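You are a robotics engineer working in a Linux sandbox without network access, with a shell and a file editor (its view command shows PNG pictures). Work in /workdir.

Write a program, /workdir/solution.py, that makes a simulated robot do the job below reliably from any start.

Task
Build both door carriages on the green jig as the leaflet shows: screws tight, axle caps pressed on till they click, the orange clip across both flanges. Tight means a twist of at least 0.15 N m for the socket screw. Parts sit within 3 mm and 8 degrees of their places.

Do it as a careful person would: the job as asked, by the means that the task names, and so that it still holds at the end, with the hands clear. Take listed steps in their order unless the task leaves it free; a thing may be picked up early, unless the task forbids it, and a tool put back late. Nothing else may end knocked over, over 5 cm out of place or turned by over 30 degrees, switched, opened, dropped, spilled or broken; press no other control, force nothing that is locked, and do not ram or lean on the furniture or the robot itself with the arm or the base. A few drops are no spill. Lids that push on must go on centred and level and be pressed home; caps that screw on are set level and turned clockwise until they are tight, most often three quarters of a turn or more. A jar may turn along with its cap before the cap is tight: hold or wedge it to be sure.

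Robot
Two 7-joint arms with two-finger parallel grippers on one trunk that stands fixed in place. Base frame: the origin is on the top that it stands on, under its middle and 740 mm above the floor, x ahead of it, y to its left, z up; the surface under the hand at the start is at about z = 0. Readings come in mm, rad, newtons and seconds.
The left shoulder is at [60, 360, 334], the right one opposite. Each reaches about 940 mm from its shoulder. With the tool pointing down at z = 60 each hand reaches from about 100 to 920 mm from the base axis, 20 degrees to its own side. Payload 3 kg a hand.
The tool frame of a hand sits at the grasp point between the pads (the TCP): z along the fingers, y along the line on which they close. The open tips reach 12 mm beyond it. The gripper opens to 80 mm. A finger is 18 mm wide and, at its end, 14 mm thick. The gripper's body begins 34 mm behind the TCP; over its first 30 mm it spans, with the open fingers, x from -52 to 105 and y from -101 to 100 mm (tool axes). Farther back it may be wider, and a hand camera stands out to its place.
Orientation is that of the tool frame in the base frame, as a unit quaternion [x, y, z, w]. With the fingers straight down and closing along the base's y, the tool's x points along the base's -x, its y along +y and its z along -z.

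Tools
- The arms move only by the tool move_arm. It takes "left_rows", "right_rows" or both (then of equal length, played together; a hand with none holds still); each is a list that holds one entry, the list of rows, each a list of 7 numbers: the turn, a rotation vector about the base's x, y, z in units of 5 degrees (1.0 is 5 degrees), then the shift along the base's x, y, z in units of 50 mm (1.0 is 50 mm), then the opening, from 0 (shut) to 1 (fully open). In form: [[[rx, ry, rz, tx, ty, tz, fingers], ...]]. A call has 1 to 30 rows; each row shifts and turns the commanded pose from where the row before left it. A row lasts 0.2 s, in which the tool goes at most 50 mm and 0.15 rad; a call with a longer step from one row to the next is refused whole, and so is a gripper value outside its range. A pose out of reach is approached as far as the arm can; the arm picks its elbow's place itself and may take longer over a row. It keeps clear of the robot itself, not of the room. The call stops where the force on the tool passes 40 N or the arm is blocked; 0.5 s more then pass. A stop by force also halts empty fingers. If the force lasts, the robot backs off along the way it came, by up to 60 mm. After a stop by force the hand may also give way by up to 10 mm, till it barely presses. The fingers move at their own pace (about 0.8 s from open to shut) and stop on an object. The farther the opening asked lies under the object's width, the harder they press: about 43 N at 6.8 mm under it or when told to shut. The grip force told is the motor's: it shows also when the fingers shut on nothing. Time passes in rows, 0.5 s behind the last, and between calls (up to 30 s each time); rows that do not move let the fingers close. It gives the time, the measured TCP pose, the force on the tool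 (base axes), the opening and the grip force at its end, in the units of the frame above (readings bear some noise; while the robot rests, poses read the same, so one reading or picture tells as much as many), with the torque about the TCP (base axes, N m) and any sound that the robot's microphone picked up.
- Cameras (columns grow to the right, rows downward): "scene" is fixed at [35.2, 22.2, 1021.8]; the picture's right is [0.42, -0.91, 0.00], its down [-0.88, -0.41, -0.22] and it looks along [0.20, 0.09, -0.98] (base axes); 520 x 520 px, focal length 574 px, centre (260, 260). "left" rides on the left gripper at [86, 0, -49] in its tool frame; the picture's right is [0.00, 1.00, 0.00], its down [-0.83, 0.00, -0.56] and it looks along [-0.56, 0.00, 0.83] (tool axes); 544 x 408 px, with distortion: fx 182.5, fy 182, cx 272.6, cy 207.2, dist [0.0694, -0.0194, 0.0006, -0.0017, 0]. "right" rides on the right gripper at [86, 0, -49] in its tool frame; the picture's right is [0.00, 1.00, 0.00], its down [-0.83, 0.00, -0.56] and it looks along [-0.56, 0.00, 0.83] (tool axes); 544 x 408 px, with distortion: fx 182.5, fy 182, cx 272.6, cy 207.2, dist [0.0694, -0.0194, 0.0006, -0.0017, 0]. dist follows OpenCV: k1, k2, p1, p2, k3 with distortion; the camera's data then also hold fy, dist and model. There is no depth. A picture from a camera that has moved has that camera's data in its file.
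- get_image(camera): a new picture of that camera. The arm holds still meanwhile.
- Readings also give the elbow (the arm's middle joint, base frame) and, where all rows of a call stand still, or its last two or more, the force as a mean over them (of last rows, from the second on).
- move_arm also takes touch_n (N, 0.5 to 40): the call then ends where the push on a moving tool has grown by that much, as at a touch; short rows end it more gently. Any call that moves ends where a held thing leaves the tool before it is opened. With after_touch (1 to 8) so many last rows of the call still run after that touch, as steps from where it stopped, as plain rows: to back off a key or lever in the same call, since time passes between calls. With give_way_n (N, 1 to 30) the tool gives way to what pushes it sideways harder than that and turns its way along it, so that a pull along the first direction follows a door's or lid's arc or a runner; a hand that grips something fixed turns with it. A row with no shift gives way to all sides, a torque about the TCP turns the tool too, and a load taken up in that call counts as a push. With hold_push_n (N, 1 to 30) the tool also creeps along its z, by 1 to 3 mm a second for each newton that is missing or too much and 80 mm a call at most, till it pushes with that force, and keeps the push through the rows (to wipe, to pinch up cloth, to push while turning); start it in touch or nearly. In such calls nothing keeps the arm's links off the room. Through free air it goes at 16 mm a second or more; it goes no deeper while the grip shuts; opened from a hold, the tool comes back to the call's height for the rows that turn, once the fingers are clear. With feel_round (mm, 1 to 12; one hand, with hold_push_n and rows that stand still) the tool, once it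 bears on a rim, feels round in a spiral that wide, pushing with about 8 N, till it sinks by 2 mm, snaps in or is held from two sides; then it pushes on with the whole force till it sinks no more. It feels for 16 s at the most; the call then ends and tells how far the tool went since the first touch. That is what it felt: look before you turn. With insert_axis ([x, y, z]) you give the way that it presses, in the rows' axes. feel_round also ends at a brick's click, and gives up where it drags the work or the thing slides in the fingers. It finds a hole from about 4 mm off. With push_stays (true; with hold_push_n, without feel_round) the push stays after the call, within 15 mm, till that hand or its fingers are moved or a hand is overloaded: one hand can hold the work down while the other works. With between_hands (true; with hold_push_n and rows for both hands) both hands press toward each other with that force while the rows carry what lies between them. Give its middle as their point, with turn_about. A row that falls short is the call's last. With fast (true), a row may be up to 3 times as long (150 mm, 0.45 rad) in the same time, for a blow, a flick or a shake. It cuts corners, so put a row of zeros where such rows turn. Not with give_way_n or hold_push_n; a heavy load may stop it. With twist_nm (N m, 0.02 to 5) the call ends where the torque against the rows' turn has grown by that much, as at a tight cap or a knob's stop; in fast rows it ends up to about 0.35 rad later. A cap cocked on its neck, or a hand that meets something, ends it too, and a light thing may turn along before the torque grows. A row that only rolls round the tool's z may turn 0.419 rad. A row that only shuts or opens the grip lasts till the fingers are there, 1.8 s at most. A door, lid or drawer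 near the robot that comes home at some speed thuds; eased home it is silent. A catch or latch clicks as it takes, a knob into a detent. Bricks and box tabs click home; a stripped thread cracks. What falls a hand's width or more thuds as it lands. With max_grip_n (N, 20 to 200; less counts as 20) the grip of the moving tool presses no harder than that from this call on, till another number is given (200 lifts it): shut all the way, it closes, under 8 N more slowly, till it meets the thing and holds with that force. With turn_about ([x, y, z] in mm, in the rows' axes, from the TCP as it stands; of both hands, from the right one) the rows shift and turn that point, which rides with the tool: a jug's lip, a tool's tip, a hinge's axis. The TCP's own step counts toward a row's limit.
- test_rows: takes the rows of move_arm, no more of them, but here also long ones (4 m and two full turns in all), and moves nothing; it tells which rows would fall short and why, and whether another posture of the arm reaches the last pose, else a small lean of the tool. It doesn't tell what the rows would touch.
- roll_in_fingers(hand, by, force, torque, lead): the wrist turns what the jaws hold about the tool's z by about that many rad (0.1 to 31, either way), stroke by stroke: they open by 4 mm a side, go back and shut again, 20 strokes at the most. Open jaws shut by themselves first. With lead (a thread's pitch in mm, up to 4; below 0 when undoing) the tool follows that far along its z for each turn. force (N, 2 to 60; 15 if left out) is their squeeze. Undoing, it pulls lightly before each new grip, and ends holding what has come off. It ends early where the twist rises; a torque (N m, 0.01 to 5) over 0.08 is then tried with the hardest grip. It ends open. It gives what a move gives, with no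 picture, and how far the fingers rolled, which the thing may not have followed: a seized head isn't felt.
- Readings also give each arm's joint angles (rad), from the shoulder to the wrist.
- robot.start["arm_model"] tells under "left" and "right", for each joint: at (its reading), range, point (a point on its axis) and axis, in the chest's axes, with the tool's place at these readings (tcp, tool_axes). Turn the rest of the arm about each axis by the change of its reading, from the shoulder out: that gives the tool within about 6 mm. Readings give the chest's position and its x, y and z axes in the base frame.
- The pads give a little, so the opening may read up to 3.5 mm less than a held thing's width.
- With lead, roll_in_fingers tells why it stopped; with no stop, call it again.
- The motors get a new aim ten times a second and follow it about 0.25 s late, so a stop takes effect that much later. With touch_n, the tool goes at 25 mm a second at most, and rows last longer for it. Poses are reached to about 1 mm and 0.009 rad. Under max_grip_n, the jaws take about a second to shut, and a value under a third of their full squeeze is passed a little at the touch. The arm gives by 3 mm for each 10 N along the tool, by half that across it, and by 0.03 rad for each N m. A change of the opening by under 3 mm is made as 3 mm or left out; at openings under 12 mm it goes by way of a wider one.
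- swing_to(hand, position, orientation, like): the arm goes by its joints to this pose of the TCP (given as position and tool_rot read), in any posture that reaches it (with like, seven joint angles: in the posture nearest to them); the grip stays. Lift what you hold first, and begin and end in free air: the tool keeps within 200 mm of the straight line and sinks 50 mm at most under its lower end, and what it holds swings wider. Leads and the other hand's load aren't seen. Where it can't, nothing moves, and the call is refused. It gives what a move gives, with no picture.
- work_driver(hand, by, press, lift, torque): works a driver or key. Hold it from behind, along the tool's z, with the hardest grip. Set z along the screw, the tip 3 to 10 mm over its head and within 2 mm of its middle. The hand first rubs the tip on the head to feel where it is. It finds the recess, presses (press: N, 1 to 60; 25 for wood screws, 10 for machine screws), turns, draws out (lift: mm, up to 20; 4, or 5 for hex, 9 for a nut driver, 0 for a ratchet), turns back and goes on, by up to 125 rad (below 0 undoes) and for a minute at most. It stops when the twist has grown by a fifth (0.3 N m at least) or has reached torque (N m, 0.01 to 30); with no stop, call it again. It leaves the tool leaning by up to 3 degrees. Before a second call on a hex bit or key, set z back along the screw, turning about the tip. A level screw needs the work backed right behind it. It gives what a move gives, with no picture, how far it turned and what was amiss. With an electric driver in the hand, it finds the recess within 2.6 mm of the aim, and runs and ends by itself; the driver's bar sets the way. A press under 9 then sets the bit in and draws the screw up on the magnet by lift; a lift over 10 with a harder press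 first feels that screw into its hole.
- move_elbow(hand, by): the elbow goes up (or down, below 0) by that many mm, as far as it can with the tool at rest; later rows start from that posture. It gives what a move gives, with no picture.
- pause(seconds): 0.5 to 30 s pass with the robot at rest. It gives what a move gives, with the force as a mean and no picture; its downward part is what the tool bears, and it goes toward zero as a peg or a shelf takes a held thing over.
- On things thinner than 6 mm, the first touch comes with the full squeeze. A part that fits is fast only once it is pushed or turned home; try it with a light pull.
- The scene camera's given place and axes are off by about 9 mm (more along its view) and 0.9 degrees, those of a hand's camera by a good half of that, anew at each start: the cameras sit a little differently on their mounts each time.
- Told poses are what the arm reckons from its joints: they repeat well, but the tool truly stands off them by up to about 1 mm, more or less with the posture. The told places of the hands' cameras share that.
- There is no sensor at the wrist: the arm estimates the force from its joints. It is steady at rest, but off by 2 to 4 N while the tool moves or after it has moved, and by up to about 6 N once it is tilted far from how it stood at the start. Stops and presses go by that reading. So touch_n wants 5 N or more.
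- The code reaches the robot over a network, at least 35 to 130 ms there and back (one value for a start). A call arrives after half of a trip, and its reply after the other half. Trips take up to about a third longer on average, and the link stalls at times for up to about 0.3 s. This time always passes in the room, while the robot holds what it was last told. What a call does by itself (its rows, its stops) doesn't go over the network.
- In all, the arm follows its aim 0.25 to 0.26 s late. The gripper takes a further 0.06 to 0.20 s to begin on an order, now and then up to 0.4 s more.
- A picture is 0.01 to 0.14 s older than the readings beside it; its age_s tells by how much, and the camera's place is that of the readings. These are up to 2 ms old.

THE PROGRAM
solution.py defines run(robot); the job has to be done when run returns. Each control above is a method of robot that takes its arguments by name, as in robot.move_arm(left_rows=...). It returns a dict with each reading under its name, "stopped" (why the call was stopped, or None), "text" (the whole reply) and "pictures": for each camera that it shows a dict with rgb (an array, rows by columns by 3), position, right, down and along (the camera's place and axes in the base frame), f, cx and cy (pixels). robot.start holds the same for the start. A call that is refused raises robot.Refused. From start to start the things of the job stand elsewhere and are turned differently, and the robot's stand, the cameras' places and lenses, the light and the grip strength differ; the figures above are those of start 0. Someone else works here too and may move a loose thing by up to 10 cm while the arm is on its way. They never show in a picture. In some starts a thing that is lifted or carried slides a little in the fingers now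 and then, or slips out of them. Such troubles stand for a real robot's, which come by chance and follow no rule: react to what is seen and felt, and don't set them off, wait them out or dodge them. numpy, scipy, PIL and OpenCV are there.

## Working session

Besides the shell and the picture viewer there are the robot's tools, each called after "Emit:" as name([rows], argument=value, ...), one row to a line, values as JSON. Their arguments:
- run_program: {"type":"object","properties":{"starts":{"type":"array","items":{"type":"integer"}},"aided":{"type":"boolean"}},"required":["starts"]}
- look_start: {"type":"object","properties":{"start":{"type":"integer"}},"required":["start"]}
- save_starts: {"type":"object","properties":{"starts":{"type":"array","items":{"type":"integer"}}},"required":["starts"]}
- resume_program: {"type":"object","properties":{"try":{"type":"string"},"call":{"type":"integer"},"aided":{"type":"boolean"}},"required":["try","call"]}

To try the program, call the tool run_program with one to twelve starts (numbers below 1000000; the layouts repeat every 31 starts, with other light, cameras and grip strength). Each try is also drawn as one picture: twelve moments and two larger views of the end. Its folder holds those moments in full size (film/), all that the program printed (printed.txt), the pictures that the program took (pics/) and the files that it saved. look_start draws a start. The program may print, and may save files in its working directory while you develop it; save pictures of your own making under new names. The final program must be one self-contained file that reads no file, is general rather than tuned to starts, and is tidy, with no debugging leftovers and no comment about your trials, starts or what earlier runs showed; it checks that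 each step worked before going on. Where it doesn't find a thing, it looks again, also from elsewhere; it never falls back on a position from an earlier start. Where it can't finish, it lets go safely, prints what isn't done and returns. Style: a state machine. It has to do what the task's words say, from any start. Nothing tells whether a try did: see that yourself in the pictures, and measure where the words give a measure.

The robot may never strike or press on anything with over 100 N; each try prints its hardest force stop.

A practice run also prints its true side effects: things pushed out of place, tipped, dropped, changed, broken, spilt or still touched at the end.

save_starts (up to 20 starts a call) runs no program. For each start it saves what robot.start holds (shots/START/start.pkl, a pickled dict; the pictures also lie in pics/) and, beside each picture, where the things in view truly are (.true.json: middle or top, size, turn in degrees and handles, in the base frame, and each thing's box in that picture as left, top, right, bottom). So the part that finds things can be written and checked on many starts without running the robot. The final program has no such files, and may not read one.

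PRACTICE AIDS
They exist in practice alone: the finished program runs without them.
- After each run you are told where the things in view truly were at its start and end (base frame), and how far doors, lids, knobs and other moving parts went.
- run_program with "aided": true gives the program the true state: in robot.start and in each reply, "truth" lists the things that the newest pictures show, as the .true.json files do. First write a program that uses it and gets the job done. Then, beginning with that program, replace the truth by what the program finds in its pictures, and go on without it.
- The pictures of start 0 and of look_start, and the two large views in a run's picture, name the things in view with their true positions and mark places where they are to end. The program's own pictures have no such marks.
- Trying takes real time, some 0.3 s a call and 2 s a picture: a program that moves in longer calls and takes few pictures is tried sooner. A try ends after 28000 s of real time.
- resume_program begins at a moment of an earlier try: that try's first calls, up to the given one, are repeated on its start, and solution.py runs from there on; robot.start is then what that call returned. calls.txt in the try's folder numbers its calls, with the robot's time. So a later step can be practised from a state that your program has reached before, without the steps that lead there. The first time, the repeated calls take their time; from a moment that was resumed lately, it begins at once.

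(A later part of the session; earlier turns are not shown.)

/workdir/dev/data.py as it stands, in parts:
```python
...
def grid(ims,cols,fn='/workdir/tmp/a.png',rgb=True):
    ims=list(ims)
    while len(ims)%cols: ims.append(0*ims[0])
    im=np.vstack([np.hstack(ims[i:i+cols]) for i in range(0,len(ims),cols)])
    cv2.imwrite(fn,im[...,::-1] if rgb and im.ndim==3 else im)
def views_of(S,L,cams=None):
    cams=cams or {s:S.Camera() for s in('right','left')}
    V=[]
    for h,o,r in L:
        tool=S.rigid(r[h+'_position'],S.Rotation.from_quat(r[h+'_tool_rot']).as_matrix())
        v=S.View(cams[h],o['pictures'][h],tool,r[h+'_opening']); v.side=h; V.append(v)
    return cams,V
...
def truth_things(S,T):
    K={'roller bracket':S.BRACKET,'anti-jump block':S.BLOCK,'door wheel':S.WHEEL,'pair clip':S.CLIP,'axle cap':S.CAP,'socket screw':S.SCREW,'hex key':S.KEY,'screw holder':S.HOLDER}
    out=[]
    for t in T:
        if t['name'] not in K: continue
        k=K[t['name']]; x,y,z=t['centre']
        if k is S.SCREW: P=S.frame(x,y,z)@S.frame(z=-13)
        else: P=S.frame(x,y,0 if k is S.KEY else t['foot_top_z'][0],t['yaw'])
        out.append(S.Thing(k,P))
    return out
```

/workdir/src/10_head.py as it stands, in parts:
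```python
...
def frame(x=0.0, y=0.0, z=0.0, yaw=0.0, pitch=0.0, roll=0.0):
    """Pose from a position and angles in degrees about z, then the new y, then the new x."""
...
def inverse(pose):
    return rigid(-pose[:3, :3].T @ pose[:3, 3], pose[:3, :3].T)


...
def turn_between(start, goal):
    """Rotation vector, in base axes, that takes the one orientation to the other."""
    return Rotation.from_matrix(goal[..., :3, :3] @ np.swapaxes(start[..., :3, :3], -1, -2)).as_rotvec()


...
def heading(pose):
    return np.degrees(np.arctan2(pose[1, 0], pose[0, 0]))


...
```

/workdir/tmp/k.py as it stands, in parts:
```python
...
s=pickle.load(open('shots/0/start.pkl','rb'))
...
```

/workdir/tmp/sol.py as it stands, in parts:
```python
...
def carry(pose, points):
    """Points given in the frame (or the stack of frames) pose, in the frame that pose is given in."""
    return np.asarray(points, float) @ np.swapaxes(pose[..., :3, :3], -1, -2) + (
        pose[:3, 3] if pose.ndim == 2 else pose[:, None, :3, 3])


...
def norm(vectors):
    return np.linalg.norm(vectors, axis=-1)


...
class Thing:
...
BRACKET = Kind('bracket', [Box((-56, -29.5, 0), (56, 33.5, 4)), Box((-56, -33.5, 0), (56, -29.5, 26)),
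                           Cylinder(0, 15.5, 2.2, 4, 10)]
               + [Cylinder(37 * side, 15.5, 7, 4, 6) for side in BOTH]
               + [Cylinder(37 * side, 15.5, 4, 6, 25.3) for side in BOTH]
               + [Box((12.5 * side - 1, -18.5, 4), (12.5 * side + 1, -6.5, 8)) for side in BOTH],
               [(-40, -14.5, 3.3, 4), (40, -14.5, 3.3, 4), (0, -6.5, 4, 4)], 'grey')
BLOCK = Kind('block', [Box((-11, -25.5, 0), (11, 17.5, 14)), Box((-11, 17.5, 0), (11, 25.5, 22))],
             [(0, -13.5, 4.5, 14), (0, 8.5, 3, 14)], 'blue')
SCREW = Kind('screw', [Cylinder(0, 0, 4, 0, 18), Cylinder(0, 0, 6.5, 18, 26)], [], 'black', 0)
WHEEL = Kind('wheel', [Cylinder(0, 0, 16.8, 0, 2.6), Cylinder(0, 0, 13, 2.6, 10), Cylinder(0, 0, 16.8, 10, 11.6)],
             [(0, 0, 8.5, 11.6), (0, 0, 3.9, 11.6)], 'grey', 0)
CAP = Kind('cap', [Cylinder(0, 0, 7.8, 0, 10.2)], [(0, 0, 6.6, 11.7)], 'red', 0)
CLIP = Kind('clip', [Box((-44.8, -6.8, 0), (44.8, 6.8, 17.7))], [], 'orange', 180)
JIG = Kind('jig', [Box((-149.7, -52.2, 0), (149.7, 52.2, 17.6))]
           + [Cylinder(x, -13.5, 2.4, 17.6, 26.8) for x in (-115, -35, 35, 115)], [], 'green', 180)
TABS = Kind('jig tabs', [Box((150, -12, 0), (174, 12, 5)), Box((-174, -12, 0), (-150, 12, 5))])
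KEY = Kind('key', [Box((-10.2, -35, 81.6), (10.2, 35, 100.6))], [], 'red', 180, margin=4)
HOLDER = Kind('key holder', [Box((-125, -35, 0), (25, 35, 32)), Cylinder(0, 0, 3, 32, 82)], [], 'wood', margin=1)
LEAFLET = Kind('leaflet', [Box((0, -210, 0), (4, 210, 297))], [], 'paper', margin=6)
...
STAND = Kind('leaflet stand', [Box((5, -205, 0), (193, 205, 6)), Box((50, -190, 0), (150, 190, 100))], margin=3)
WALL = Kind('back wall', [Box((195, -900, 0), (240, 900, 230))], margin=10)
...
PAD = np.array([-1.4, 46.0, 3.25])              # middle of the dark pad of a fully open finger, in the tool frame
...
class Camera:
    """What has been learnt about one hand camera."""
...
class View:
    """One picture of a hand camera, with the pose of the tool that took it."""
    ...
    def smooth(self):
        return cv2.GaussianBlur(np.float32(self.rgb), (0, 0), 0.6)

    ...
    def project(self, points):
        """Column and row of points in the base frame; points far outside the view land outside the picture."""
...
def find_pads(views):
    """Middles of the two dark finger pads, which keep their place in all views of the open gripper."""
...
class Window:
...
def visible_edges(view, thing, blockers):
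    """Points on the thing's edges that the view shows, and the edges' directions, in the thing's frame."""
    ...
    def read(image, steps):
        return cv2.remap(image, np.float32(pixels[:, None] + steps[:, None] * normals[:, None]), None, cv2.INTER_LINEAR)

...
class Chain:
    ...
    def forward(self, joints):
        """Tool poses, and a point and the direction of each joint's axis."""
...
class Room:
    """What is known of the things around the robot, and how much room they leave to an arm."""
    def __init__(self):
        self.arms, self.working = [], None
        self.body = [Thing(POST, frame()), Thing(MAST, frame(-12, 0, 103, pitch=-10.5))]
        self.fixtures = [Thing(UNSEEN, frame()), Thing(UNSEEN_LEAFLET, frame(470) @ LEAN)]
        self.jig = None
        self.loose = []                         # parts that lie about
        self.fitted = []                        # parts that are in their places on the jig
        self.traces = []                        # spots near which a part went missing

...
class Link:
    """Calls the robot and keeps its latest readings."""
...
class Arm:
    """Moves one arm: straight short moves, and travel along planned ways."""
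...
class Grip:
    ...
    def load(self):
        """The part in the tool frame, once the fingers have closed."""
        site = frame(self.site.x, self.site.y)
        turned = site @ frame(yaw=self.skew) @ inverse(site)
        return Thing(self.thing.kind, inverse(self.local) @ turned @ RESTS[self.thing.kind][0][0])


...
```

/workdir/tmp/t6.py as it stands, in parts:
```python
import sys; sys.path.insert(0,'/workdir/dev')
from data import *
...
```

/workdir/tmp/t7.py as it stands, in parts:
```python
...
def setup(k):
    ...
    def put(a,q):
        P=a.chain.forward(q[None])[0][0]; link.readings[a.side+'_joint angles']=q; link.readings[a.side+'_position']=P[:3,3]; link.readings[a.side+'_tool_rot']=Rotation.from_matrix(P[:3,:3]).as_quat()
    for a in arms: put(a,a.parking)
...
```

View /workdir/runs/025_start3/film.png

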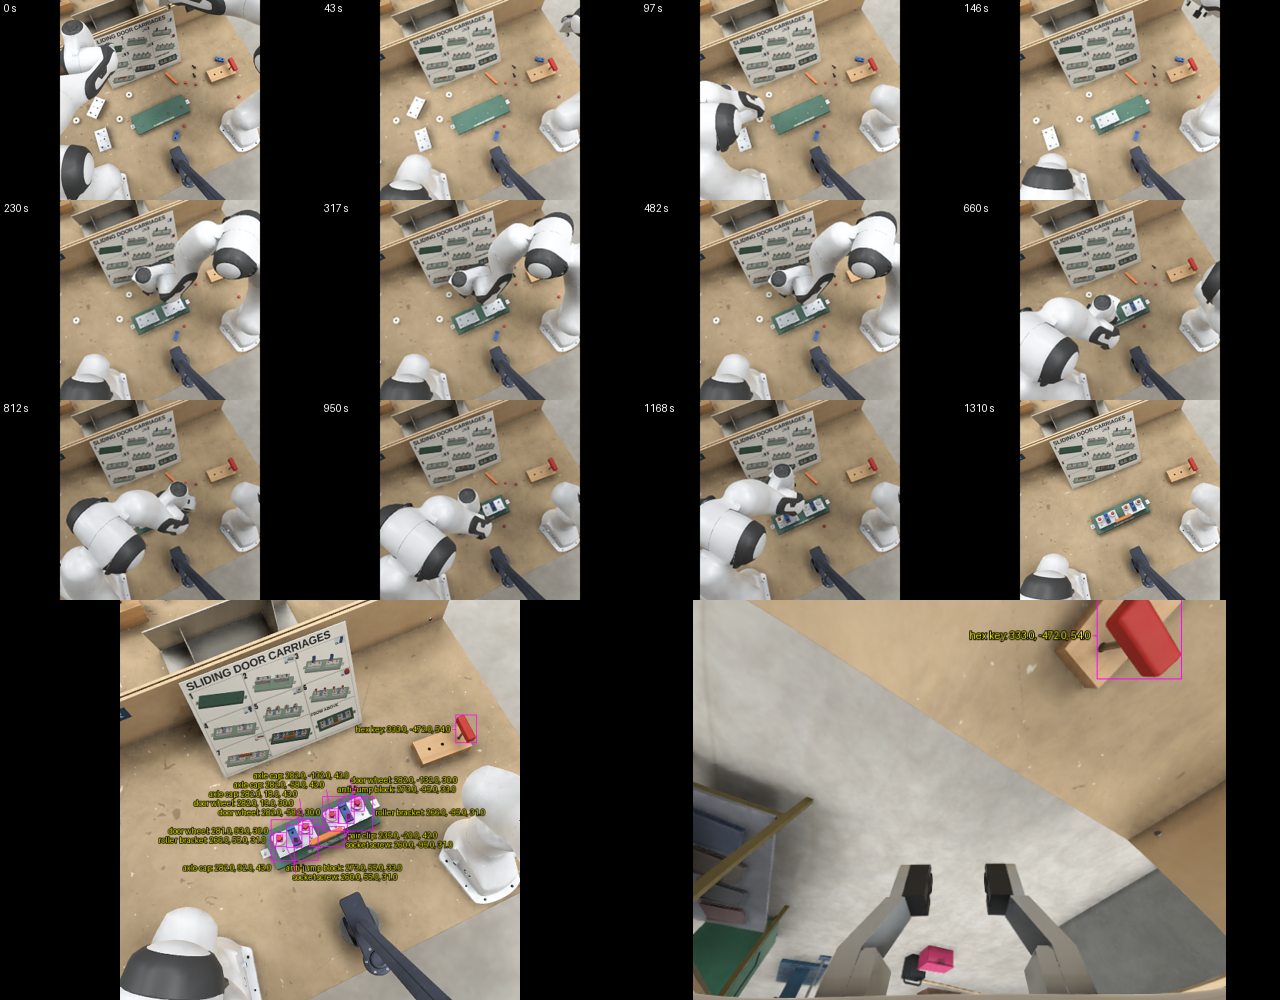

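```bash
cd /workdir; f=runs/025_start3/log.txt; sed -n '/== APPROACH left bracket/,/== CHOOSE left bracket #6/p' $f | cut -c1-230 | head -60; sed -n '/== APPROACH block on the left bracket #2[01]/,+26p' $f | cut -c1-230 | head -30
```

```text
== APPROACH left bracket #49
      #50 91.5 move_ l n=11  at [423.9, 258.8, 74.8] F[0.0, 0.3, -0.2] op 19.1 
      #51 look l [20]
    refit bracket ['ON_TOP'] moved [0.0, -0.0, -0.0] turn [-0.0, 0.0, -0.0] sup 0.62 out 0.90 shown 0.96 -> [446.0, 277.7, 13.0] -46.5 TRUE d=[0.0, 0.3, 0.0] yaw=-46.0 tilt=0
== PICK left bracket #51
      #52 93.0 move_ l n=3  at [424.2, 256.1, 44.1] F[0.2, 0.1, -0.3] op 19.1 
      #53 94.0 move_ l n=2  at [424.2, 256.0, 44.3] F[0.1, 0.3, -0.5] op 19.1 
      #54 94.9 move_ l n=2  at [423.9, 257.5, 44.2] F[0.3, -0.1, -0.6] op 19.1 
      #55 96.8 move_ l n=7 {'touch_n': 9} at [423.9, 256.6, 20.2] F[2.5, -0.2, -1.6] op 19.1 
      #56 97.8 move_ l n=1  at [423.8, 256.6, 20.1] F[1.3, 0.3, -1.1] op 3.8 
      #57 look l [21]
    refit bracket ['GRIPPED'] moved [0.5, 0.7, -0.0] turn [-0.0, -0.0, -0.2] sup 0.53 out 0.71 shown 0.81 -> [446.3, 278.2, 13.0] -46.7 TRUE d=[-0.3, 0.8, 0.0] yaw=-47.0 tilt=0
      #58 99.2 move_ l n=4  at [423.6, 256.4, 75.4] F[1.9, -0.7, -1.2] op 3.8 
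== CARRY left bracket #58
      #59 102.5 move_ l n=13  at [236.1, 55.1, 78.0] F[2.8, 1.9, -3.7] op 3.8 
      #60 look l [22]
    refit bracket ['STEADY'] moved [0.4, 0.1, -0.2] turn [-0.1, 0.0, -0.1] sup 0.55 out 0.79 shown 0.81 -> [267.6, 55.3, 70.6] -89.7 TRUE d=[0.4, 0.7, 0.4] yaw=-90.0 tilt=0
    refit bracket ['SLID'] moved [0.5, -0.0, -0.5] turn [-0.3, -0.0, -0.1] sup 0.55 out 0.79 shown 0.81 -> [267.7, 55.2, 70.3] -89.7 TRUE d=[0.3, 0.8, 0.7] yaw=-90.0 tilt=0
    refit jig ['SETTLED'] moved [-0.6, 0.0, -0.0] turn [0.0, -0.0, 0.1] sup 0.53 out 0.40 shown 0.83 -> [265.4, -20.4, 13.4] -90.0 
      #61 103.9 move_ l n=4  at [235.0, 54.0, 52.3] F[2.5, -0.2, -4.1] op 3.8 
      #62 104.9 move_ l n=2  at [234.9, 54.0, 52.4] F[2.1, -0.1, -4.0] op 3.9 
      #63 105.8 move_ l n=2  at [235.2, 55.3, 52.2] F[2.0, -0.4, -3.1] op 3.9 
== FIT left bracket #63
      #64 look l [23]
    refit bracket ['STEADY'] moved [0.5, -0.3, 0.2] turn [-0.1, -0.0, -0.0] sup 0.50 out 0.81 shown 0.81 -> [267.2, 55.2, 45.0] -89.7 TRUE d=[-0.2, 0.8, -0.0] yaw=-90.0 tilt=0
    refit bracket ['SLID'] moved [0.5, -0.3, 0.2] turn [-0.2, -0.0, -0.0] sup 0.50 out 0.81 shown 0.81 -> [267.2, 55.2, 45.0] -89.7 TRUE d=[-0.2, 0.8, -0.0] yaw=-90.0 tilt=0
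    refit jig ['SETTLED'] moved [0.7, -0.3, -0.0] turn [0.0, -0.0, -0.0] sup 0.58 out 0.41 shown 0.80 -> [266.1, -20.7, 13.4] -90.0 
      #65 106.9 move_ l n=2  at [235.0, 54.8, 52.3] F[2.4, -0.2, -3.0] op 3.9 
      #66 109.0 move_ l n=8 {'touch_n': 7} at [234.9, 54.3, 37.9] F[3.4, -0.3, -4.1] op 3.9 
      #67 110.0 move_ l n=1  at [235.0, 54.4, 37.0] F[3.6, -0.2, -1.7] op 12.9 
      #68 111.5 move_ l n=5  at [234.6, 54.4, 76.7] F[1.7, -0.1, -2.8] op 12.9 
== CHECK left bracket #68
      #69 look l [24]
    refit bracket ['SETTLED'] moved [-0.5, 0.2, -0.0] turn [0.0, -0.0, 0.0] sup 0.56 out 0.82 shown 0.92 -> [266.6, 54.5, 31.0] -90.0 TRUE d=[0.4, 0.5, 0.0] yaw=-90.0 tilt=0
== CHOOSE left bracket #69
== APPROACH block on the left bracket #205
      #206 304.7 move_ r n=4  at [406.5, -15.8, 70.7] F[0.3, -0.7, -0.5] op 37.3 
      #207 look r [54]
    refit block ['ON_TOP'] moved [0.0, -0.0, -0.0] turn [-0.0, -0.0, -0.0] sup 0.66 out 0.88 shown 1.00 -> [412.0, -21.0, 11.0] 30.7 TRUE d=[0.0, 1.0, 0.0] yaw=31.0 tilt=0
== PICK block on the left bracket #207
      #208 306.1 move_ r n=3  at [410.4, -18.9, 39.5] F[-2.0, -2.0, 2.0] op 37.3 
      #209 307.0 move_ r n=2  at [410.0, -18.5, 39.4] F[-1.0, -0.5, 1.4] op 37.3 
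      #210 308.8 move_ r n=6 {'touch_n': 9} at [410.3, -20.9, 15.9] F[0.1, -0.6, 1.4] op 37.3 
      #211 309.8 move_ r n=1  at [410.3, -20.8, 16.1] F[-0.1, -0.6, 1.9] op 21.3 
      #212 look r [55]
    refit block ['GRIPPED'] moved [-0.4, -0.8, -0.0] turn [0.0, -0.0, -0.4] sup 0.36 out 0.82 shown 0.76 -> [411.0, -22.1, 11.0] 30.3 TRUE d=[-1.0, 1.1, 0.0] yaw=31.0 tilt=0
      #213 311.2 move_ r n=4  at [407.6, -16.6, 71.1] F[-0.7, 1.9, -1.8] op 21.3 
== CARRY block on the left bracket #213
== STAGE block on the left bracket #213
      #214 look r [56]
    refit block ['STEADY'] moved [-0.1, 0.0, -0.3] turn [-0.0, -0.0, 0.0] sup 0.41 out 0.84 shown 0.76 -> [408.1, -17.9, 65.7] 30.5 TRUE d=[-0.1, 0.9, 0.3] yaw=31.0 tilt=0
    refit block ['SLID'] moved [-1.0, 1.6, -2.2] turn [0.5, 0.3, 0.0] sup 0.61 out 0.87 shown 0.76 -> [407.3, -16.4, 63.8] 30.6 TRUE d=[0.7, -0.6, 2.2] yaw=31.0 tilt=0
      #215 312.9 move_ r n=4  at [407.9, -16.9, 63.1] F[-1.0, 1.5, 2.7] op 21.3 
      #216 313.8 move_ r n=2  at [409.9, -20.5, 29.7] F[-0.1, -0.7, 1.9] op 21.3 
      #217 315.6 move_ r n=6 {'touch_n': 6} at [410.4, -20.7, 18.8] F[-1.3, -1.4, 0.8] op 21.3 
      #218 316.5 move_ r n=1  at [410.2, -20.5, 18.9] F[0.9, -0.5, 2.1] op 34.3 
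      #219 317.9 move_ r n=4  at [408.1, -17.6, 63.4] F[-2.2, 0.2, 0.5] op 34.3 
== CHOOSE block on the left bracket #219
  grip block [410.0, -20.7, 11.0] right direct=True yaw 120 tilt 11 skew 0 site 0,0 op 37.0 cost 2.8 cpu 0.4
== APPROACH block on the left bracket #219
      #220 319.6 move_ r n=4  at [406.7, -15.8, 70.5] F[-0.2, 0.0, -1.0] op 37.3 
      #221 look r [57]
```

```bash
cd /workdir; f=runs/025_start3/log.txt; sed -n '/== PICK cap on the right axle of the left bracket #80/,/== STAGE/p' $f | cut -c1-230 | sed 's/stopped in row [0-9]* ([a-z]* hand)://; s/; the commanded.*//' | head -70
```

```text
(no output)
```

```bash
cd /workdir; cat > dev/rec.py <<'E'
import sys; sys.path.insert(0,'/workdir/dev')
from data import *
S=load(); np.set_printoptions(suppress=True,linewidth=200,precision=1)
from sol import *
KINDS={k.name:k for k in (BRACKET,BLOCK,SCREW,WHEEL,CAP,CLIP,JIG,TABS,KEY,HOLDER,LEAFLET,STAND,WALL)}
NAMES = {'bracket': 'roller bracket', 'block': 'anti-jump block', 'wheel': 'door wheel', 'clip': 'pair clip', 'cap': 'axle cap', 'screw': 'socket screw'}
class Run:
    def __init__(s,name):
        s.d=pickle.load(open(glob.glob(f'/workdir/runs/{name}*/rec.pkl')[0] if '_' not in name else f'/workdir/runs/{name}/rec.pkl','rb')); s.rec=s.d['rec']; s.cams={}
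        for side,c in s.d['cams'].items(): s.cams[side]=Camera(); s.cams[side].__dict__.update(c)
    def view(s,i):
        r=s.rec[i]; return View(s.cams[r['side']],dict(r['pic'],rgb=cv2.imdecode(r['png'],1)),r['told'],r['opening'],r['others'])
    def held(s,i,v):
        n,P=s.rec[i]['load']; return Thing(KINDS[n],v.tool@P)
    def fitted(s,i):
        return [Thing(KINDS[n.split()[0] if ' on ' in n or ' in ' in n else n.split()[-1]],P) for n,P in s.rec[i]['fitted']]
    def true(s,i,th):
        c=[t for t in s.rec[i]['truth'] if t['name']==NAMES[th.kind.name]]
        return min(c,key=lambda t:norm(np.array(t['centre'])-th.middle)) if c else None
    def room(s,i):
        class R: start=dict(s.d['start'])
        link=Link(R); room=Room(); arms=[Arm(link,room,x) for x in ('right','left')]; r=s.rec[i]
        room.fixtures=[Thing(KINDS[n],P) for n,P in s.d['fixtures']]; room.jig=Thing(JIG,r['jig']); room.loose=[Thing(KINDS[n],P,d) for n,P,d in r['loose']]; room.fitted=s.fitted(i)
        for a,q in zip(arms,r['joints']):
            a.camera=s.cams[a.side]; put(a,q)
            if a.side==r['side']:
                room.working=a; a.load=r['load'] and Thing(KINDS[r['load'][0]],r['load'][1]); link.readings[a.side+'_opening']=r['opening']
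        return room,arms
def put(a,q):
    P=a.chain.forward(q[None])[0][0]; L=a.link.readings; L[a.side+'_joint angles']=q; L[a.side+'_position']=P[:3,3]; L[a.side+'_tool_rot']=Rotation.from_matrix(P[:3,:3]).as_quat()
def crop(v,centre,things=(),half=45,size=360,text='',blockers=()):
    c=np.round(v.project(np.array(centre,float))); z=size/(2*half)
    im=cv2.warpAffine(v.rgb,np.c_[np.eye(2)*z,size/2-c*z],(size,size),flags=cv2.INTER_CUBIC)
    for t,col in zip(things,[(255,0,255),(0,255,255),(255,255,0),(0,255,0)]*9):
        p,_=visible_edges(v,t,[b for b in list(things)+list(blockers) if b is not t and norm(b.middle-t.middle)>5])
        for q in (v.project(carry(t.pose,p))-c)*z+size/2: cv2.circle(im,tuple(np.round(q*8).astype(int)),10,col,-1,cv2.LINE_AA,3)
    cv2.putText(im,text,(4,14),0,0.45,(255,255,0),1); return im
E
cat > tmp/u1.py <<'E'
exec(open('/workdir/dev/rec.py').read())
R=Run('025_start3'); ims=[]; seen=Counter()
for i,r in enumerate(R.rec):
    if r['state']=='FIT' and seen[r['load'][0]]<(2 if r['load'][0] in('cap','screw','wheel') else 1):
        seen[r['load'][0]]+=1; v=R.view(i); h=R.held(i,v); ims.append(crop(v,h.middle,[h],half=h.kind.radius*2.2+12,size=420,text=str(i)))
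grid(ims,3)
E
python tmp/u1.py;  f=runs/025_start3/log.txt; awk '/#80[0-9] /{p=1} /#838/{p=0} p' $f | cut -c1-250 | sed 's/stopped in row [0-9]* ([a-z]* hand)://; s/; the commanded.*//' | sed -n '14,75p'
```

```text
== APPROACH cap on the right axle of the left bracket #808
      #809 1100.1 move_ l n=12  at [340.7, -271.9, 69.5] F[2.8, -0.2, -3.2] op 30.7 
      #810 look l [156]
    refit cap ['ON_TOP'] moved [0.5, 0.9, -0.0] turn [-0.0, 0.0, -0.0] sup 0.72 out 0.88 shown 1.00 -> [339.5, -270.6, 5.1] 0.0 TRUE d=[-0.5, -0.4, 0.9] yaw=-40.0 tilt=0
== PICK cap on the right axle of the left bracket #810
      #811 1101.4 move_ l n=3  at [340.4, -270.4, 38.4] F[1.7, 1.3, -0.7] op 30.7 
      #812 1103.3 move_ l n=7 {'touch_n': 9} at [341.6, -270.7, 13.9] F[1.4, -0.6, -0.1] op 30.7 
      #813 1104.5 move_ l n=1  at [341.6, -270.7, 14.1] F[1.6, -0.5, 0.9] op 14.6 
      #814 look l [157]
    refit cap ['GRIPPED'] moved [0.1, -0.3, 0.0] turn [-0.0, 0.0, 0.0] sup 0.25 out 0.78 shown 0.62 -> [340.4, -271.2, 5.1] 0.0 TRUE d=[1.6, 0.2, 0.9] yaw=-39.0 tilt=1
      #815 1105.9 move_ l n=4  at [341.7, -270.6, 69.1] F[0.8, 0.7, 0.2] op 14.6 
== CARRY cap on the right axle of the left bracket #815
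      #816 1109.5 move_ l n=15  at [283.2, 19.3, 71.9] F[0.8, 0.6, -1.2] op 14.6 
      #817 look l [158]
    refit cap ['STEADY'] moved [0.2, -0.2, 0.1] turn [0.0, -0.0, -0.0] sup 0.31 out 0.80 shown 0.63 -> [282.2, 18.8, 63.0] 15.5 TRUE d=[0.8, 0.2, 1.0] yaw=-23.0 tilt=0
    refit cap ['SLID'] moved [0.4, -1.0, -0.4] turn [0.4, 0.0, -0.0] sup 0.36 out 0.81 shown 0.63 -> [282.3, 17.9, 62.5] 15.5 TRUE d=[0.7, 1.1, 1.5] yaw=-23.0 tilt=0
    refit bracket ['SETTLED'] moved [-0.0, -0.5, -0.0] turn [0.0, -0.0, -0.3] sup 0.51 out 0.68 shown 0.99 -> [266.9, 54.8, 31.0] -89.8 TRUE d=[0.1, 0.2, 0.0] yaw=-90.0 tilt=0
      #818 1110.6 move_ l n=2  at [283.4, 18.2, 61.3] F[2.5, 0.0, -1.6] op 14.6 
== FIT cap on the right axle of the left bracket #818
      #819 look l [159]
    refit cap ['STEADY'] moved [0.3, -0.0, 0.0] turn [0.0, 0.0, 0.0] sup 0.27 out 0.75 shown 0.63 -> [282.7, 17.6, 52.4] 15.0 TRUE d=[1.3, -0.6, 0.6] yaw=-24.0 tilt=1
    refit cap ['SLID'] moved [0.2, 0.6, 0.4] turn [0.1, 0.0, 0.0] sup 0.26 out 0.75 shown 0.63 -> [282.7, 18.2, 52.8] 15.0 TRUE d=[1.3, -1.2, 0.2] yaw=-24.0 tilt=1
    refit bracket ['SETTLED'] moved [0.3, 0.1, -0.0] turn [0.0, -0.0, -0.0] sup 0.53 out 0.67 shown 0.95 -> [267.1, 54.9, 31.0] -89.9 TRUE d=[-0.1, 0.1, 0.0] yaw=-90.0 tilt=0
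      #820 1111.7 move_ l n=2  at [283.5, 18.2, 61.2] F[2.1, 0.6, -1.3] op 14.6 
      #821 1113.0 move_ l n=6 {'touch_n': 7} at [283.7, 18.2, 57.6] F[2.0, 1.6, 1.0] op 14.6 [" the force on the tool changed by as much as was asked
      #822 1116.6 move_ l n=15 {'touch_n': 30} at [282.9, 17.8, 48.5] F[-4.0, 3.6, 14.3] op 14.6 
      #823 1117.3 move_ l n=1  at [282.5, 18.0, 49.6] F[1.8, 1.3, 2.6] op 14.6 
      #824 1123.5 move_ l n=3 {'hold_push_n': 25, 'feel_round': 3} at [281.2, 17.5, 49.4] F[3.9, 1.9, 4.4] op 14.6 ['the left tool went since the first touch: [-1.5, -0.4, 0.4]', ' it sank and bears again, or is held from
  !! TROUBLE the cap on the right axle of the left bracket did not click
== RECOVER cap on the right axle of the left bracket #824
      #825 1125.1 move_ l n=5  at [280.2, 18.6, 98.1] F[0.4, 0.3, -0.4] op 14.6 
== CARRY cap on the right axle of the left bracket #825
      #826 1126.3 move_ l n=3  at [283.8, 17.9, 72.0] F[2.0, -0.1, -1.5] op 14.6 
      #827 look l [160]
    refit cap ['STEADY'] moved [-0.0, -0.1, 0.1] turn [-0.0, 0.0, 0.0] sup 0.05 out 0.44 shown 0.63 -> [283.0, 17.2, 63.2] 15.2 TRUE d=[1.0, 0.8, 3.8] yaw=-21.0 tilt=9
    refit cap ['SLID'] moved [0.1, -1.4, 1.7] turn [3.4, 0.0, 0.0] sup 0.27 out 0.79 shown 0.62 -> [283.2, 15.9, 64.8] 15.1 TRUE d=[0.8, 2.1, 2.2] yaw=-21.0 tilt=9
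    refit bracket ['SETTLED'] moved [-0.5, -0.5, -0.0] turn [0.0, -0.0, -0.3] sup 0.54 out 0.68 shown 0.99 -> [266.7, 54.4, 31.0] -90.1 TRUE d=[-0.7, 0.6, 0.0] yaw=-90.0 tilt=0
      #828 1127.5 move_ l n=3  at [282.6, 20.3, 60.4] F[0.9, 0.5, -0.4] op 14.6 
      #829 1128.5 move_ l n=2  at [282.1, 19.1, 58.8] F[1.0, 1.0, -1.1] op 14.6 
      #830 1129.4 move_ l n=2  at [283.6, 19.7, 60.0] F[1.1, 0.4, -1.4] op 14.6 
== FIT cap on the right axle of the left bracket #830
      #831 look l [161]
    refit cap ['STEADY'] moved [0.1, -0.1, 0.1] turn [0.0, 0.0, 0.0] sup 0.29 out 0.74 shown 0.61 -> [283.1, 17.2, 53.0] 14.5 TRUE d=[0.9, 1.8, 1.0] yaw=-22.0 tilt=5
    refit cap ['SLID'] moved [0.1, 0.4, -0.1] turn [-0.3, 0.0, -0.0] sup 0.22 out 0.81 shown 0.61 -> [283.1, 17.7, 52.8] 14.5 TRUE d=[0.9, 1.3, 1.2] yaw=-22.0 tilt=5
    refit bracket ['SETTLED'] moved [-0.0, 0.2, -0.0] turn [0.0, -0.0, -0.1] sup 0.50 out 0.64 shown 0.96 -> [266.7, 54.6, 31.0] -90.2 TRUE d=[-0.7, 0.4, 0.0] yaw=-90.0 tilt=0
      #832 1130.5 move_ l n=2  at [282.0, 20.3, 59.8] F[1.3, 2.1, -1.2] op 14.6 
      #833 1131.4 move_ l n=2  at [282.8, 20.2, 59.1] F[0.5, 2.9, -0.8] op 14.6 
      #834 1132.7 move_ l n=6 {'touch_n': 7} at [282.8, 20.1, 55.4] F[0.8, 2.3, -0.4] op 14.6 [" the force on the tool changed by as much as was asked
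      #835 1135.9 move_ l n=14 {'touch_n': 30} at [283.4, 19.8, 53.4] F[0.7, 1.7, -0.8] op 14.6 [" the force on the tool changed by as much as was asked
      #836 1147.5 move_ l n=3 {'hold_push_n': 25, 'feel_round': 3} at [282.8, 19.0, 48.4] F[-3.5, 5.1, 18.1] op 14.6 ['the left tool went since the first touch: [-0.5, -1.0, -4.9]', ' it sank and bears again, or is held f
  !! TROUBLE the cap on the right axle of the left bracket did not click
== RECOVER cap on the right axle of the left bracket #836
      #837 1149.1 move_ l n=5  at [283.3, 19.5, 98.5] F[1.1, -0.6, 0.8] op 14.6 
== CARRY cap on the right axle of the left bracket #837
== STAGE cap on the right axle of the left bracket #837
```

View /workdir/tmp/a.png

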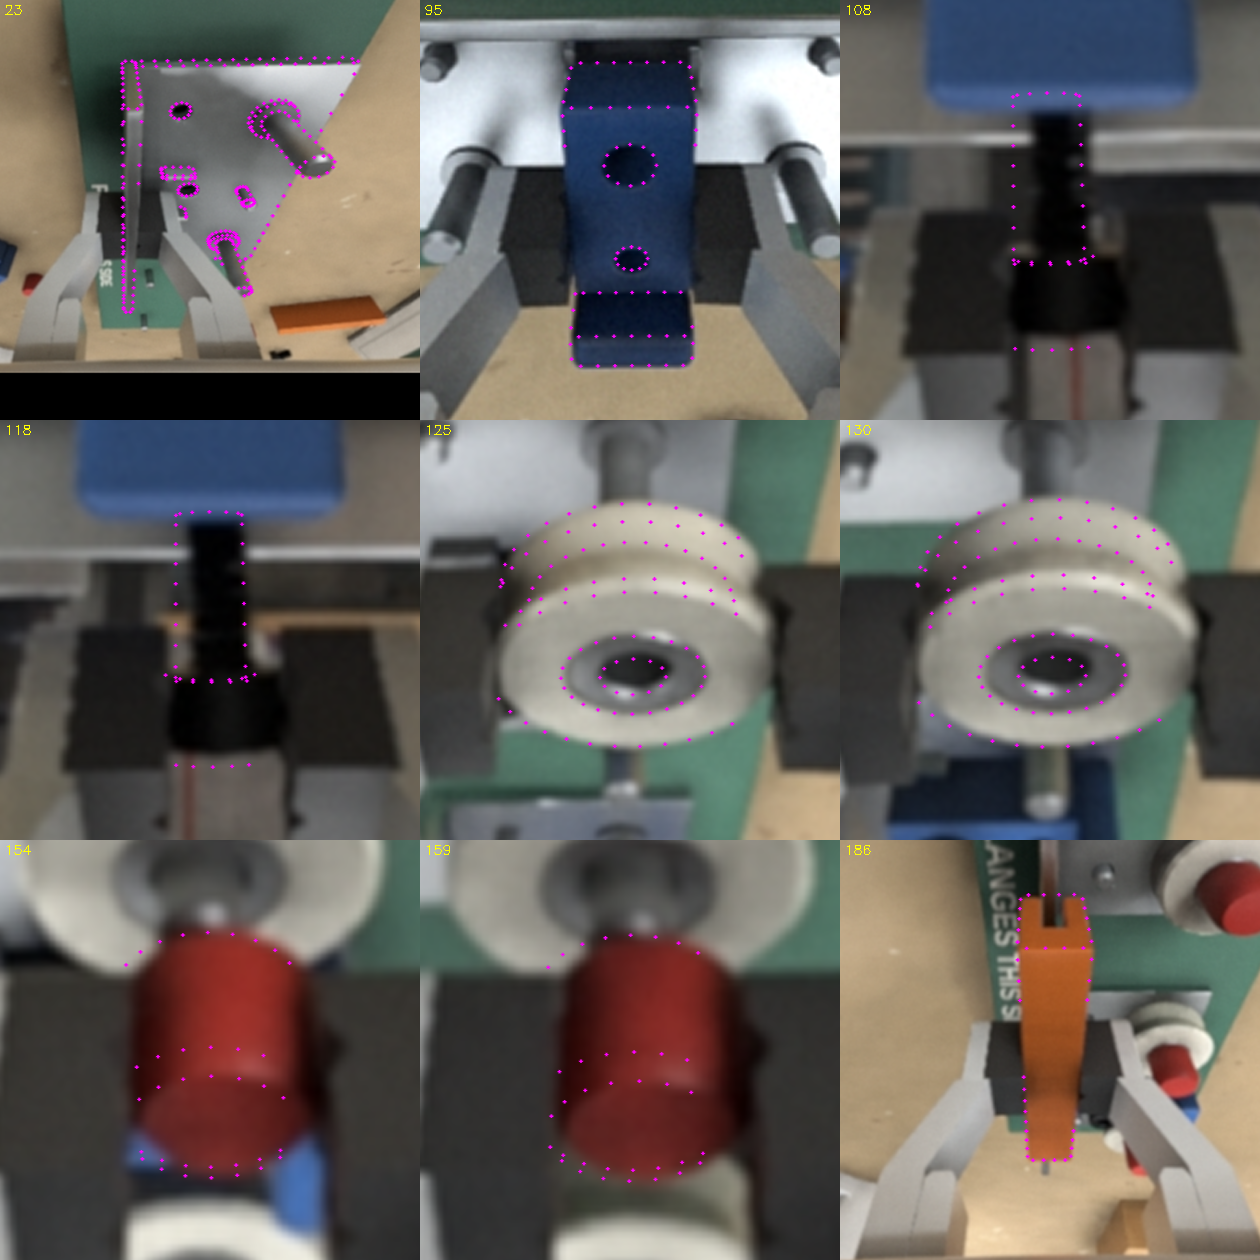

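```bash
cd /workdir; cat > tmp/u2.py <<'E'
exec(open('/workdir/dev/rec.py').read())
ims=[]
for name in ('025_start3','025_start6'):
  R=Run(name)
  for side in ('right','left'):
    V=[R.view(i) for i,r in enumerate(R.rec) if r['state']=='SURVEY' and r['side']==side]
    pads=find_pads(V); med=np.uint8(np.median([v.rgb for v in V],0)); v=V[0]; v.rgb=med
    print(name,side,pads.ravel(),R.cams[side].fingers[:3,3],R.cams[side].offset*[1,1,1,57,57,57],[round(v.opening,1) for v in V])
    for k,s in enumerate((-1,1)):
        p=carry(v.tool,PAD*[1,s,1]); im=crop(v,p,half=35,size=315)
        q=(pads[k]-np.round(v.project(p)))*4.5+157.5; cv2.circle(im,tuple(q.astype(int)),3,(255,0,0),-1); ims.append(im)
grid(ims,4)
E
python tmp/u2.py
```

```text
025_start3 right [172.9 296.9 366.7 294.4] [-0.2 -0.4 -0.3] [ 1.6  0.3  3.  -0.4 -0.2  0.6] [80.0, 80.0, 80.0, 80.0, 80.0, 80.0, 80.0, 80.0, 80.0, 80.0]
025_start3 left [185.5 297.9 373.5 295.9] [-0.2 -0.7 -0.4] [-3.1 -1.   0.1  0.1  0.   0.5] [80.0, 80.0, 80.0, 80.0, 80.0, 80.0, 80.0, 80.0, 80.0, 80.0]
025_start6 right [186.  300.3 358.9 301. ] [-0.1 -0.7 -0.2] [ 0.7 -7.4 -7.6 -0.3 -0.6 -0. ] [80.0, 80.0, 80.0, 80.0, 80.0, 80.0, 80.0, 80.0, 80.0, 80.0]
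025_start6 left [166.3 298.3 357.  297.7] [ 0.2 -1.5  0.3] [ 4.  -1.2  1.1 -0.   0.2 -0.1] [80.0, 80.0, 80.0, 80.0, 80.0, 80.0, 80.0, 80.0, 80.0, 80.0]
```

View /workdir/tmp/a.png

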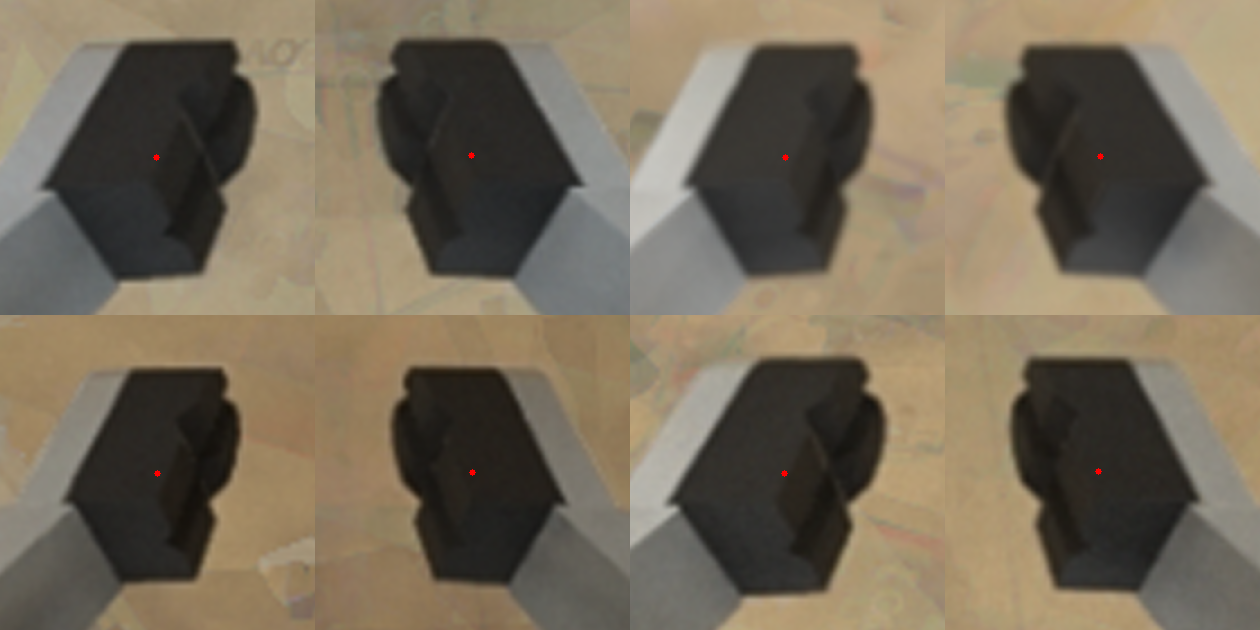

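```bash
cd /workdir; cat > tmp/u3.py <<'E'
exec(open('/workdir/dev/rec.py').read())
for name in ('025_start3','025_start6'):
  R=Run(name); out={'right':[], 'left':[]}
  for i,r in enumerate(R.rec):
    if r['state'] in('SURVEY',) and i%5 or r['state']=='STAGE': continue
    v=R.view(i); g=v.smooth.mean(2); res=[]
    for s in(-1,1):
        ys=r['opening']/2+np.arange(5,18,0.1); prof=0
        for z in (2,4,6,8):
            P=carry(v.tool,np.c_[np.full(len(ys),9),s*(ys-(z-5)*0.25),np.full(len(ys),z)]); px=np.float32(v.project(P))
            prof=prof+cv2.remap(g,px[None],None,cv2.INTER_CUBIC)[0]
        d=prof[6:]-prof[:-6]; k=np.argmax(d*(prof[:-6]<0.7*prof.max())); res.append(ys[k+3]-r['opening']/2)
    out[r['side']].append(f"{r['state'][:2]}{r['opening']:.0f}:{(res[1]-res[0])/2:+.1f}")
  for s in out: print(name,s,' '.join(out[s][:70]))
E
python tmp/u3.py
```

```text
025_start3 right SU80:+0.0 SU80:+0.1 AP19:+0.4 SE80:+0.2 AP37:+0.7 PI21:+0.4 SE80:+0.7 AP37:+0.8 PI21:+0.8 AP37:+1.0 PI21:+1.2 AP37:+0.9 PI21:+1.0 AP37:+0.6 PI21:+0.4 AP37:+0.9 PI21:+0.9 AP37:+0.9 PI21:+0.4 AP37:+0.9 PI21:+1.0 AP37:+0.8 PI21:+0.8 AP37:+0.6 PI21:+0.9 AP37:+0.7 PI21:+1.2 AP37:+0.7 PI21:+1.0 AP37:+0.9 PI21:+0.8 AP37:+0.9 PI21:+1.1 AP37:+1.1 PI21:+0.6 AP37:+0.5 PI21:+0.9 AP37:+0.5 PI21:+0.9 AP37:+1.0 PI21:+0.9 AP37:+0.7 AP37:+0.9 PI21:+0.7 AP37:+1.0 AP37:+0.9 PI21:+0.7 CA21:+0.3 FI21:+0.1 CH28:+0.2 AP37:+0.6 PI22:+0.8 CA22:+0.6 FI22:+0.9 CH29:+0.9 AP29:+0.6 PI12:+0.6 AP29:+0.0 PI12:+0.0 AP31:-0.2 PI15:+0.0
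025_start3 left SU80:-0.3 SU80:+0.2 AP19:+0.5 PI4:+3.8 CA4:+1.4 FI4:+1.9 CH13:+1.4 AP19:+0.2 PI4:+2.8 CA4:+1.4 FI4:+1.3 CH13:+1.5 AP28:+1.9 PI12:+2.0 CA12:+1.5 FI12:+1.6 CH20:+0.9 TI20:+1.2 TI19:+1.4 AP28:+1.7 PI12:+1.5 CA12:+1.2 FI12:+1.4 CH20:+0.9 TI20:+1.2 TI19:+1.1 AP49:+1.7 PI33:+1.7 CA33:+1.4 FI33:+1.6 CH41:+1.7 AP49:+0.7 PI33:+0.6 CA33:+1.5 FI33:+1.6 CH40:+1.3 AP49:+0.9 PI33:+0.7 SE80:+1.9 AP49:+1.3 PI32:+1.2 SE80:+1.7 AP49:+1.7 PI33:+1.9 CA33:+1.8 FI33:+1.6 CH41:+1.5 AP49:+0.2 PI33:+0.0 SE80:+0.4 AP49:+0.5 PI32:+0.5 CA32:+1.5 FI32:+1.4 CH41:+1.5 AP31:+1.2 PI15:+1.7 CA15:+1.8 FI15:+1.2 CH23:+2.0 AP31:+1.7 PI15:+1.5 CA15:+1.3 FI15:+1.5 CA15:+1.5 FI15:+1.5 AP32:+1.3 AP32:+1.4 PI15:+1.1 CA15:+1.0
025_start6 right SU80:-0.1 SU80:+0.2 AP19:+1.4 PI4:+1.5 CA4:-0.1 FI4:+0.0 CH13:+0.0 AP19:-0.4 PI4:-0.1 CA4:-2.5 FI4:-2.9 CH13:+1.2 AP37:-0.2 PI21:-0.6 AP37:-0.1 AP37:-0.4 PI21:-0.6 AP37:-0.2 PI21:-0.6 CA21:+0.2 FI21:-0.1 CH28:+0.4 AP37:+0.0 PI21:+0.2 CA21:+0.3 FI21:+0.1 CH28:+0.1 AP28:+1.0 PI12:+1.0 CA12:+0.3 FI12:+0.7 CH20:+0.9 TI20:+1.2 TI19:+0.8 AP28:+0.2 PI12:+0.0 AP29:+1.1 PI12:+1.2 CA12:+0.7 FI12:+0.9 CH20:+0.8 TI20:+0.6 TI19:+0.7 AP49:+0.4 PI33:+0.3 CA33:+0.0 FI33:+0.0 CH40:-0.4
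025_start6 left SU80:-0.1 SU80:-0.1 AP19:-0.2 PI4:+0.0 AP49:+0.0 PI32:-0.2 CA32:+1.9 FI32:+1.9 CH40:+2.1 AP49:+1.6 PI33:+1.8 CA33:+1.8 FI33:+1.6 CH40:+1.5 AP49:+0.3 PI32:+0.1 AP49:+0.8 AP49:+0.7 PI33:+0.4 CA33:+1.7 FI33:+1.9 CH41:+1.6 AP31:+2.5 PI15:+2.8 CA15:+1.9 FI15:+1.9 CH23:+1.9 AP31:+2.5 PI15:+2.5 CA15:+1.8 FI15:+1.9 CH23:+1.9 AP32:+2.4 PI15:+2.5 CA15:+1.9 FI15:+2.0 CA15:+1.9 FI15:+1.8
```

```bash
cd /workdir; cat > tmp/u4.py <<'E'
exec(open('/workdir/dev/rec.py').read())
np.set_printoptions(precision=2)
R=Run('025_start6')
for i,r in enumerate(R.rec):
    if r['side']=='left' and (r['state'] in ('PICK','FIT') or i%3==0 and r['state']=='SURVEY'):
        v=R.view(i); M=inverse(v.told_tool)@v.told; M0=globals().setdefault('M0',M)
        g=v.smooth.mean(2)
        print(i,r['state'],round(r['opening']),r['told'][:3,3],round(heading(r['told']@frame(pitch=180))),M[:3,3],np.degrees(turn_between(M0,M)),v.project(carry(v.tool,[0,0,0])),r['pic']['age_s'])
E
python tmp/u4.py
```

```text
12 SURVEY 80 [419.2 380.2 199.3] 0 [ 85.19  -1.24 -48.93] [0. 0. 0.] [262.48 299.05] 0.078
15 SURVEY 80 [399.6  79.8 199.9] 0 [ 85.4   -1.31 -48.61] [-0.01  0.   -0.  ] [262.55 300.  ] 0.105
18 SURVEY 80 [160.3  99.9 190.6] -65 [ 84.77   0.21 -49.09] [-0.17 -0.04  0.18] [259.65 298.06] 0.092
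26 PICK 4 [204.9 632.9  20.3] 10 [ 85.78  -1.17 -48.77] [-0.07  0.07  0.07] [262.41 300.4 ] 0.099
73 PICK 32 [341.  641.2  14.8] 45 [ 86.5   -1.19 -48.74] [-0.13  0.12  0.09] [262.44 301.53] 0.074
75 FIT 32 [332.3 218.3  61.7] -90 [ 84.96   0.56 -48.67] [-0.22 -0.06  0.04] [258.33 299.11] 0.083
78 PICK 33 [496.  410.9  14.8] -75 [ 84.79   0.45 -48.84] [-0.25 -0.01  0.09] [258.67 298.74] 0.075
80 FIT 33 [332.5 140.2  62.8] -90 [ 84.8    0.65 -48.62] [-0.17  0.01  0.25] [258.87 299.31] 0.097
83 PICK 32 [296.9 384.9  16.6] -15 [ 85.07  -1.05 -49.16] [-0.15  0.12  0.11] [262.16 298.94] 0.093
87 PICK 33 [453.  259.4  14.7] -30 [ 84.73  -1.   -48.69] [-0.19  0.1   0.02] [261.63 299.43] 0.1
89 FIT 33 [332.8  66.6  61.9] -91 [ 84.78   0.45 -48.58] [-0.16 -0.03 -0.03] [258.44 299.19] 0.074
92 PICK 15 [355.4 -68.   15.4] -135 [ 85.66   1.37 -48.93] [-0.28 -0.01  0.  ] [256.46 299.58] 0.079
94 FIT 15 [333.7 290.   62.9] -90 [ 84.94   0.78 -49.25] [-0.13 -0.06  0.07] [258.21 297.83] 0.076
97 PICK 15 [172.7 -34.8  14.4] -150 [ 85.74   1.36 -48.89] [-0.22  0.14  0.04] [256.68 300.41] 0.081
99 FIT 15 [333.2 216.1  62. ] -90 [ 84.8    0.45 -48.46] [-0.24 -0.09 -0.01] [258.34 299.22] 0.101
102 PICK 15 [ 268.5 -252.4   14.1] -135 [ 85.39   1.32 -48.56] [-0.36  0.08  0.07] [256.53 300.48] 0.092
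104 FIT 15 [333.8 140.8  61.6] -90 [ 84.83   0.72 -48.32] [-0.21 -0.05  0.04] [257.96 299.74] 0.08
106 FIT 15 [333.  143.7  57.2] -89 [ 85.12   0.6  -48.72] [-0.2  -0.04  0.13] [258.55 299.27] 0.088
```

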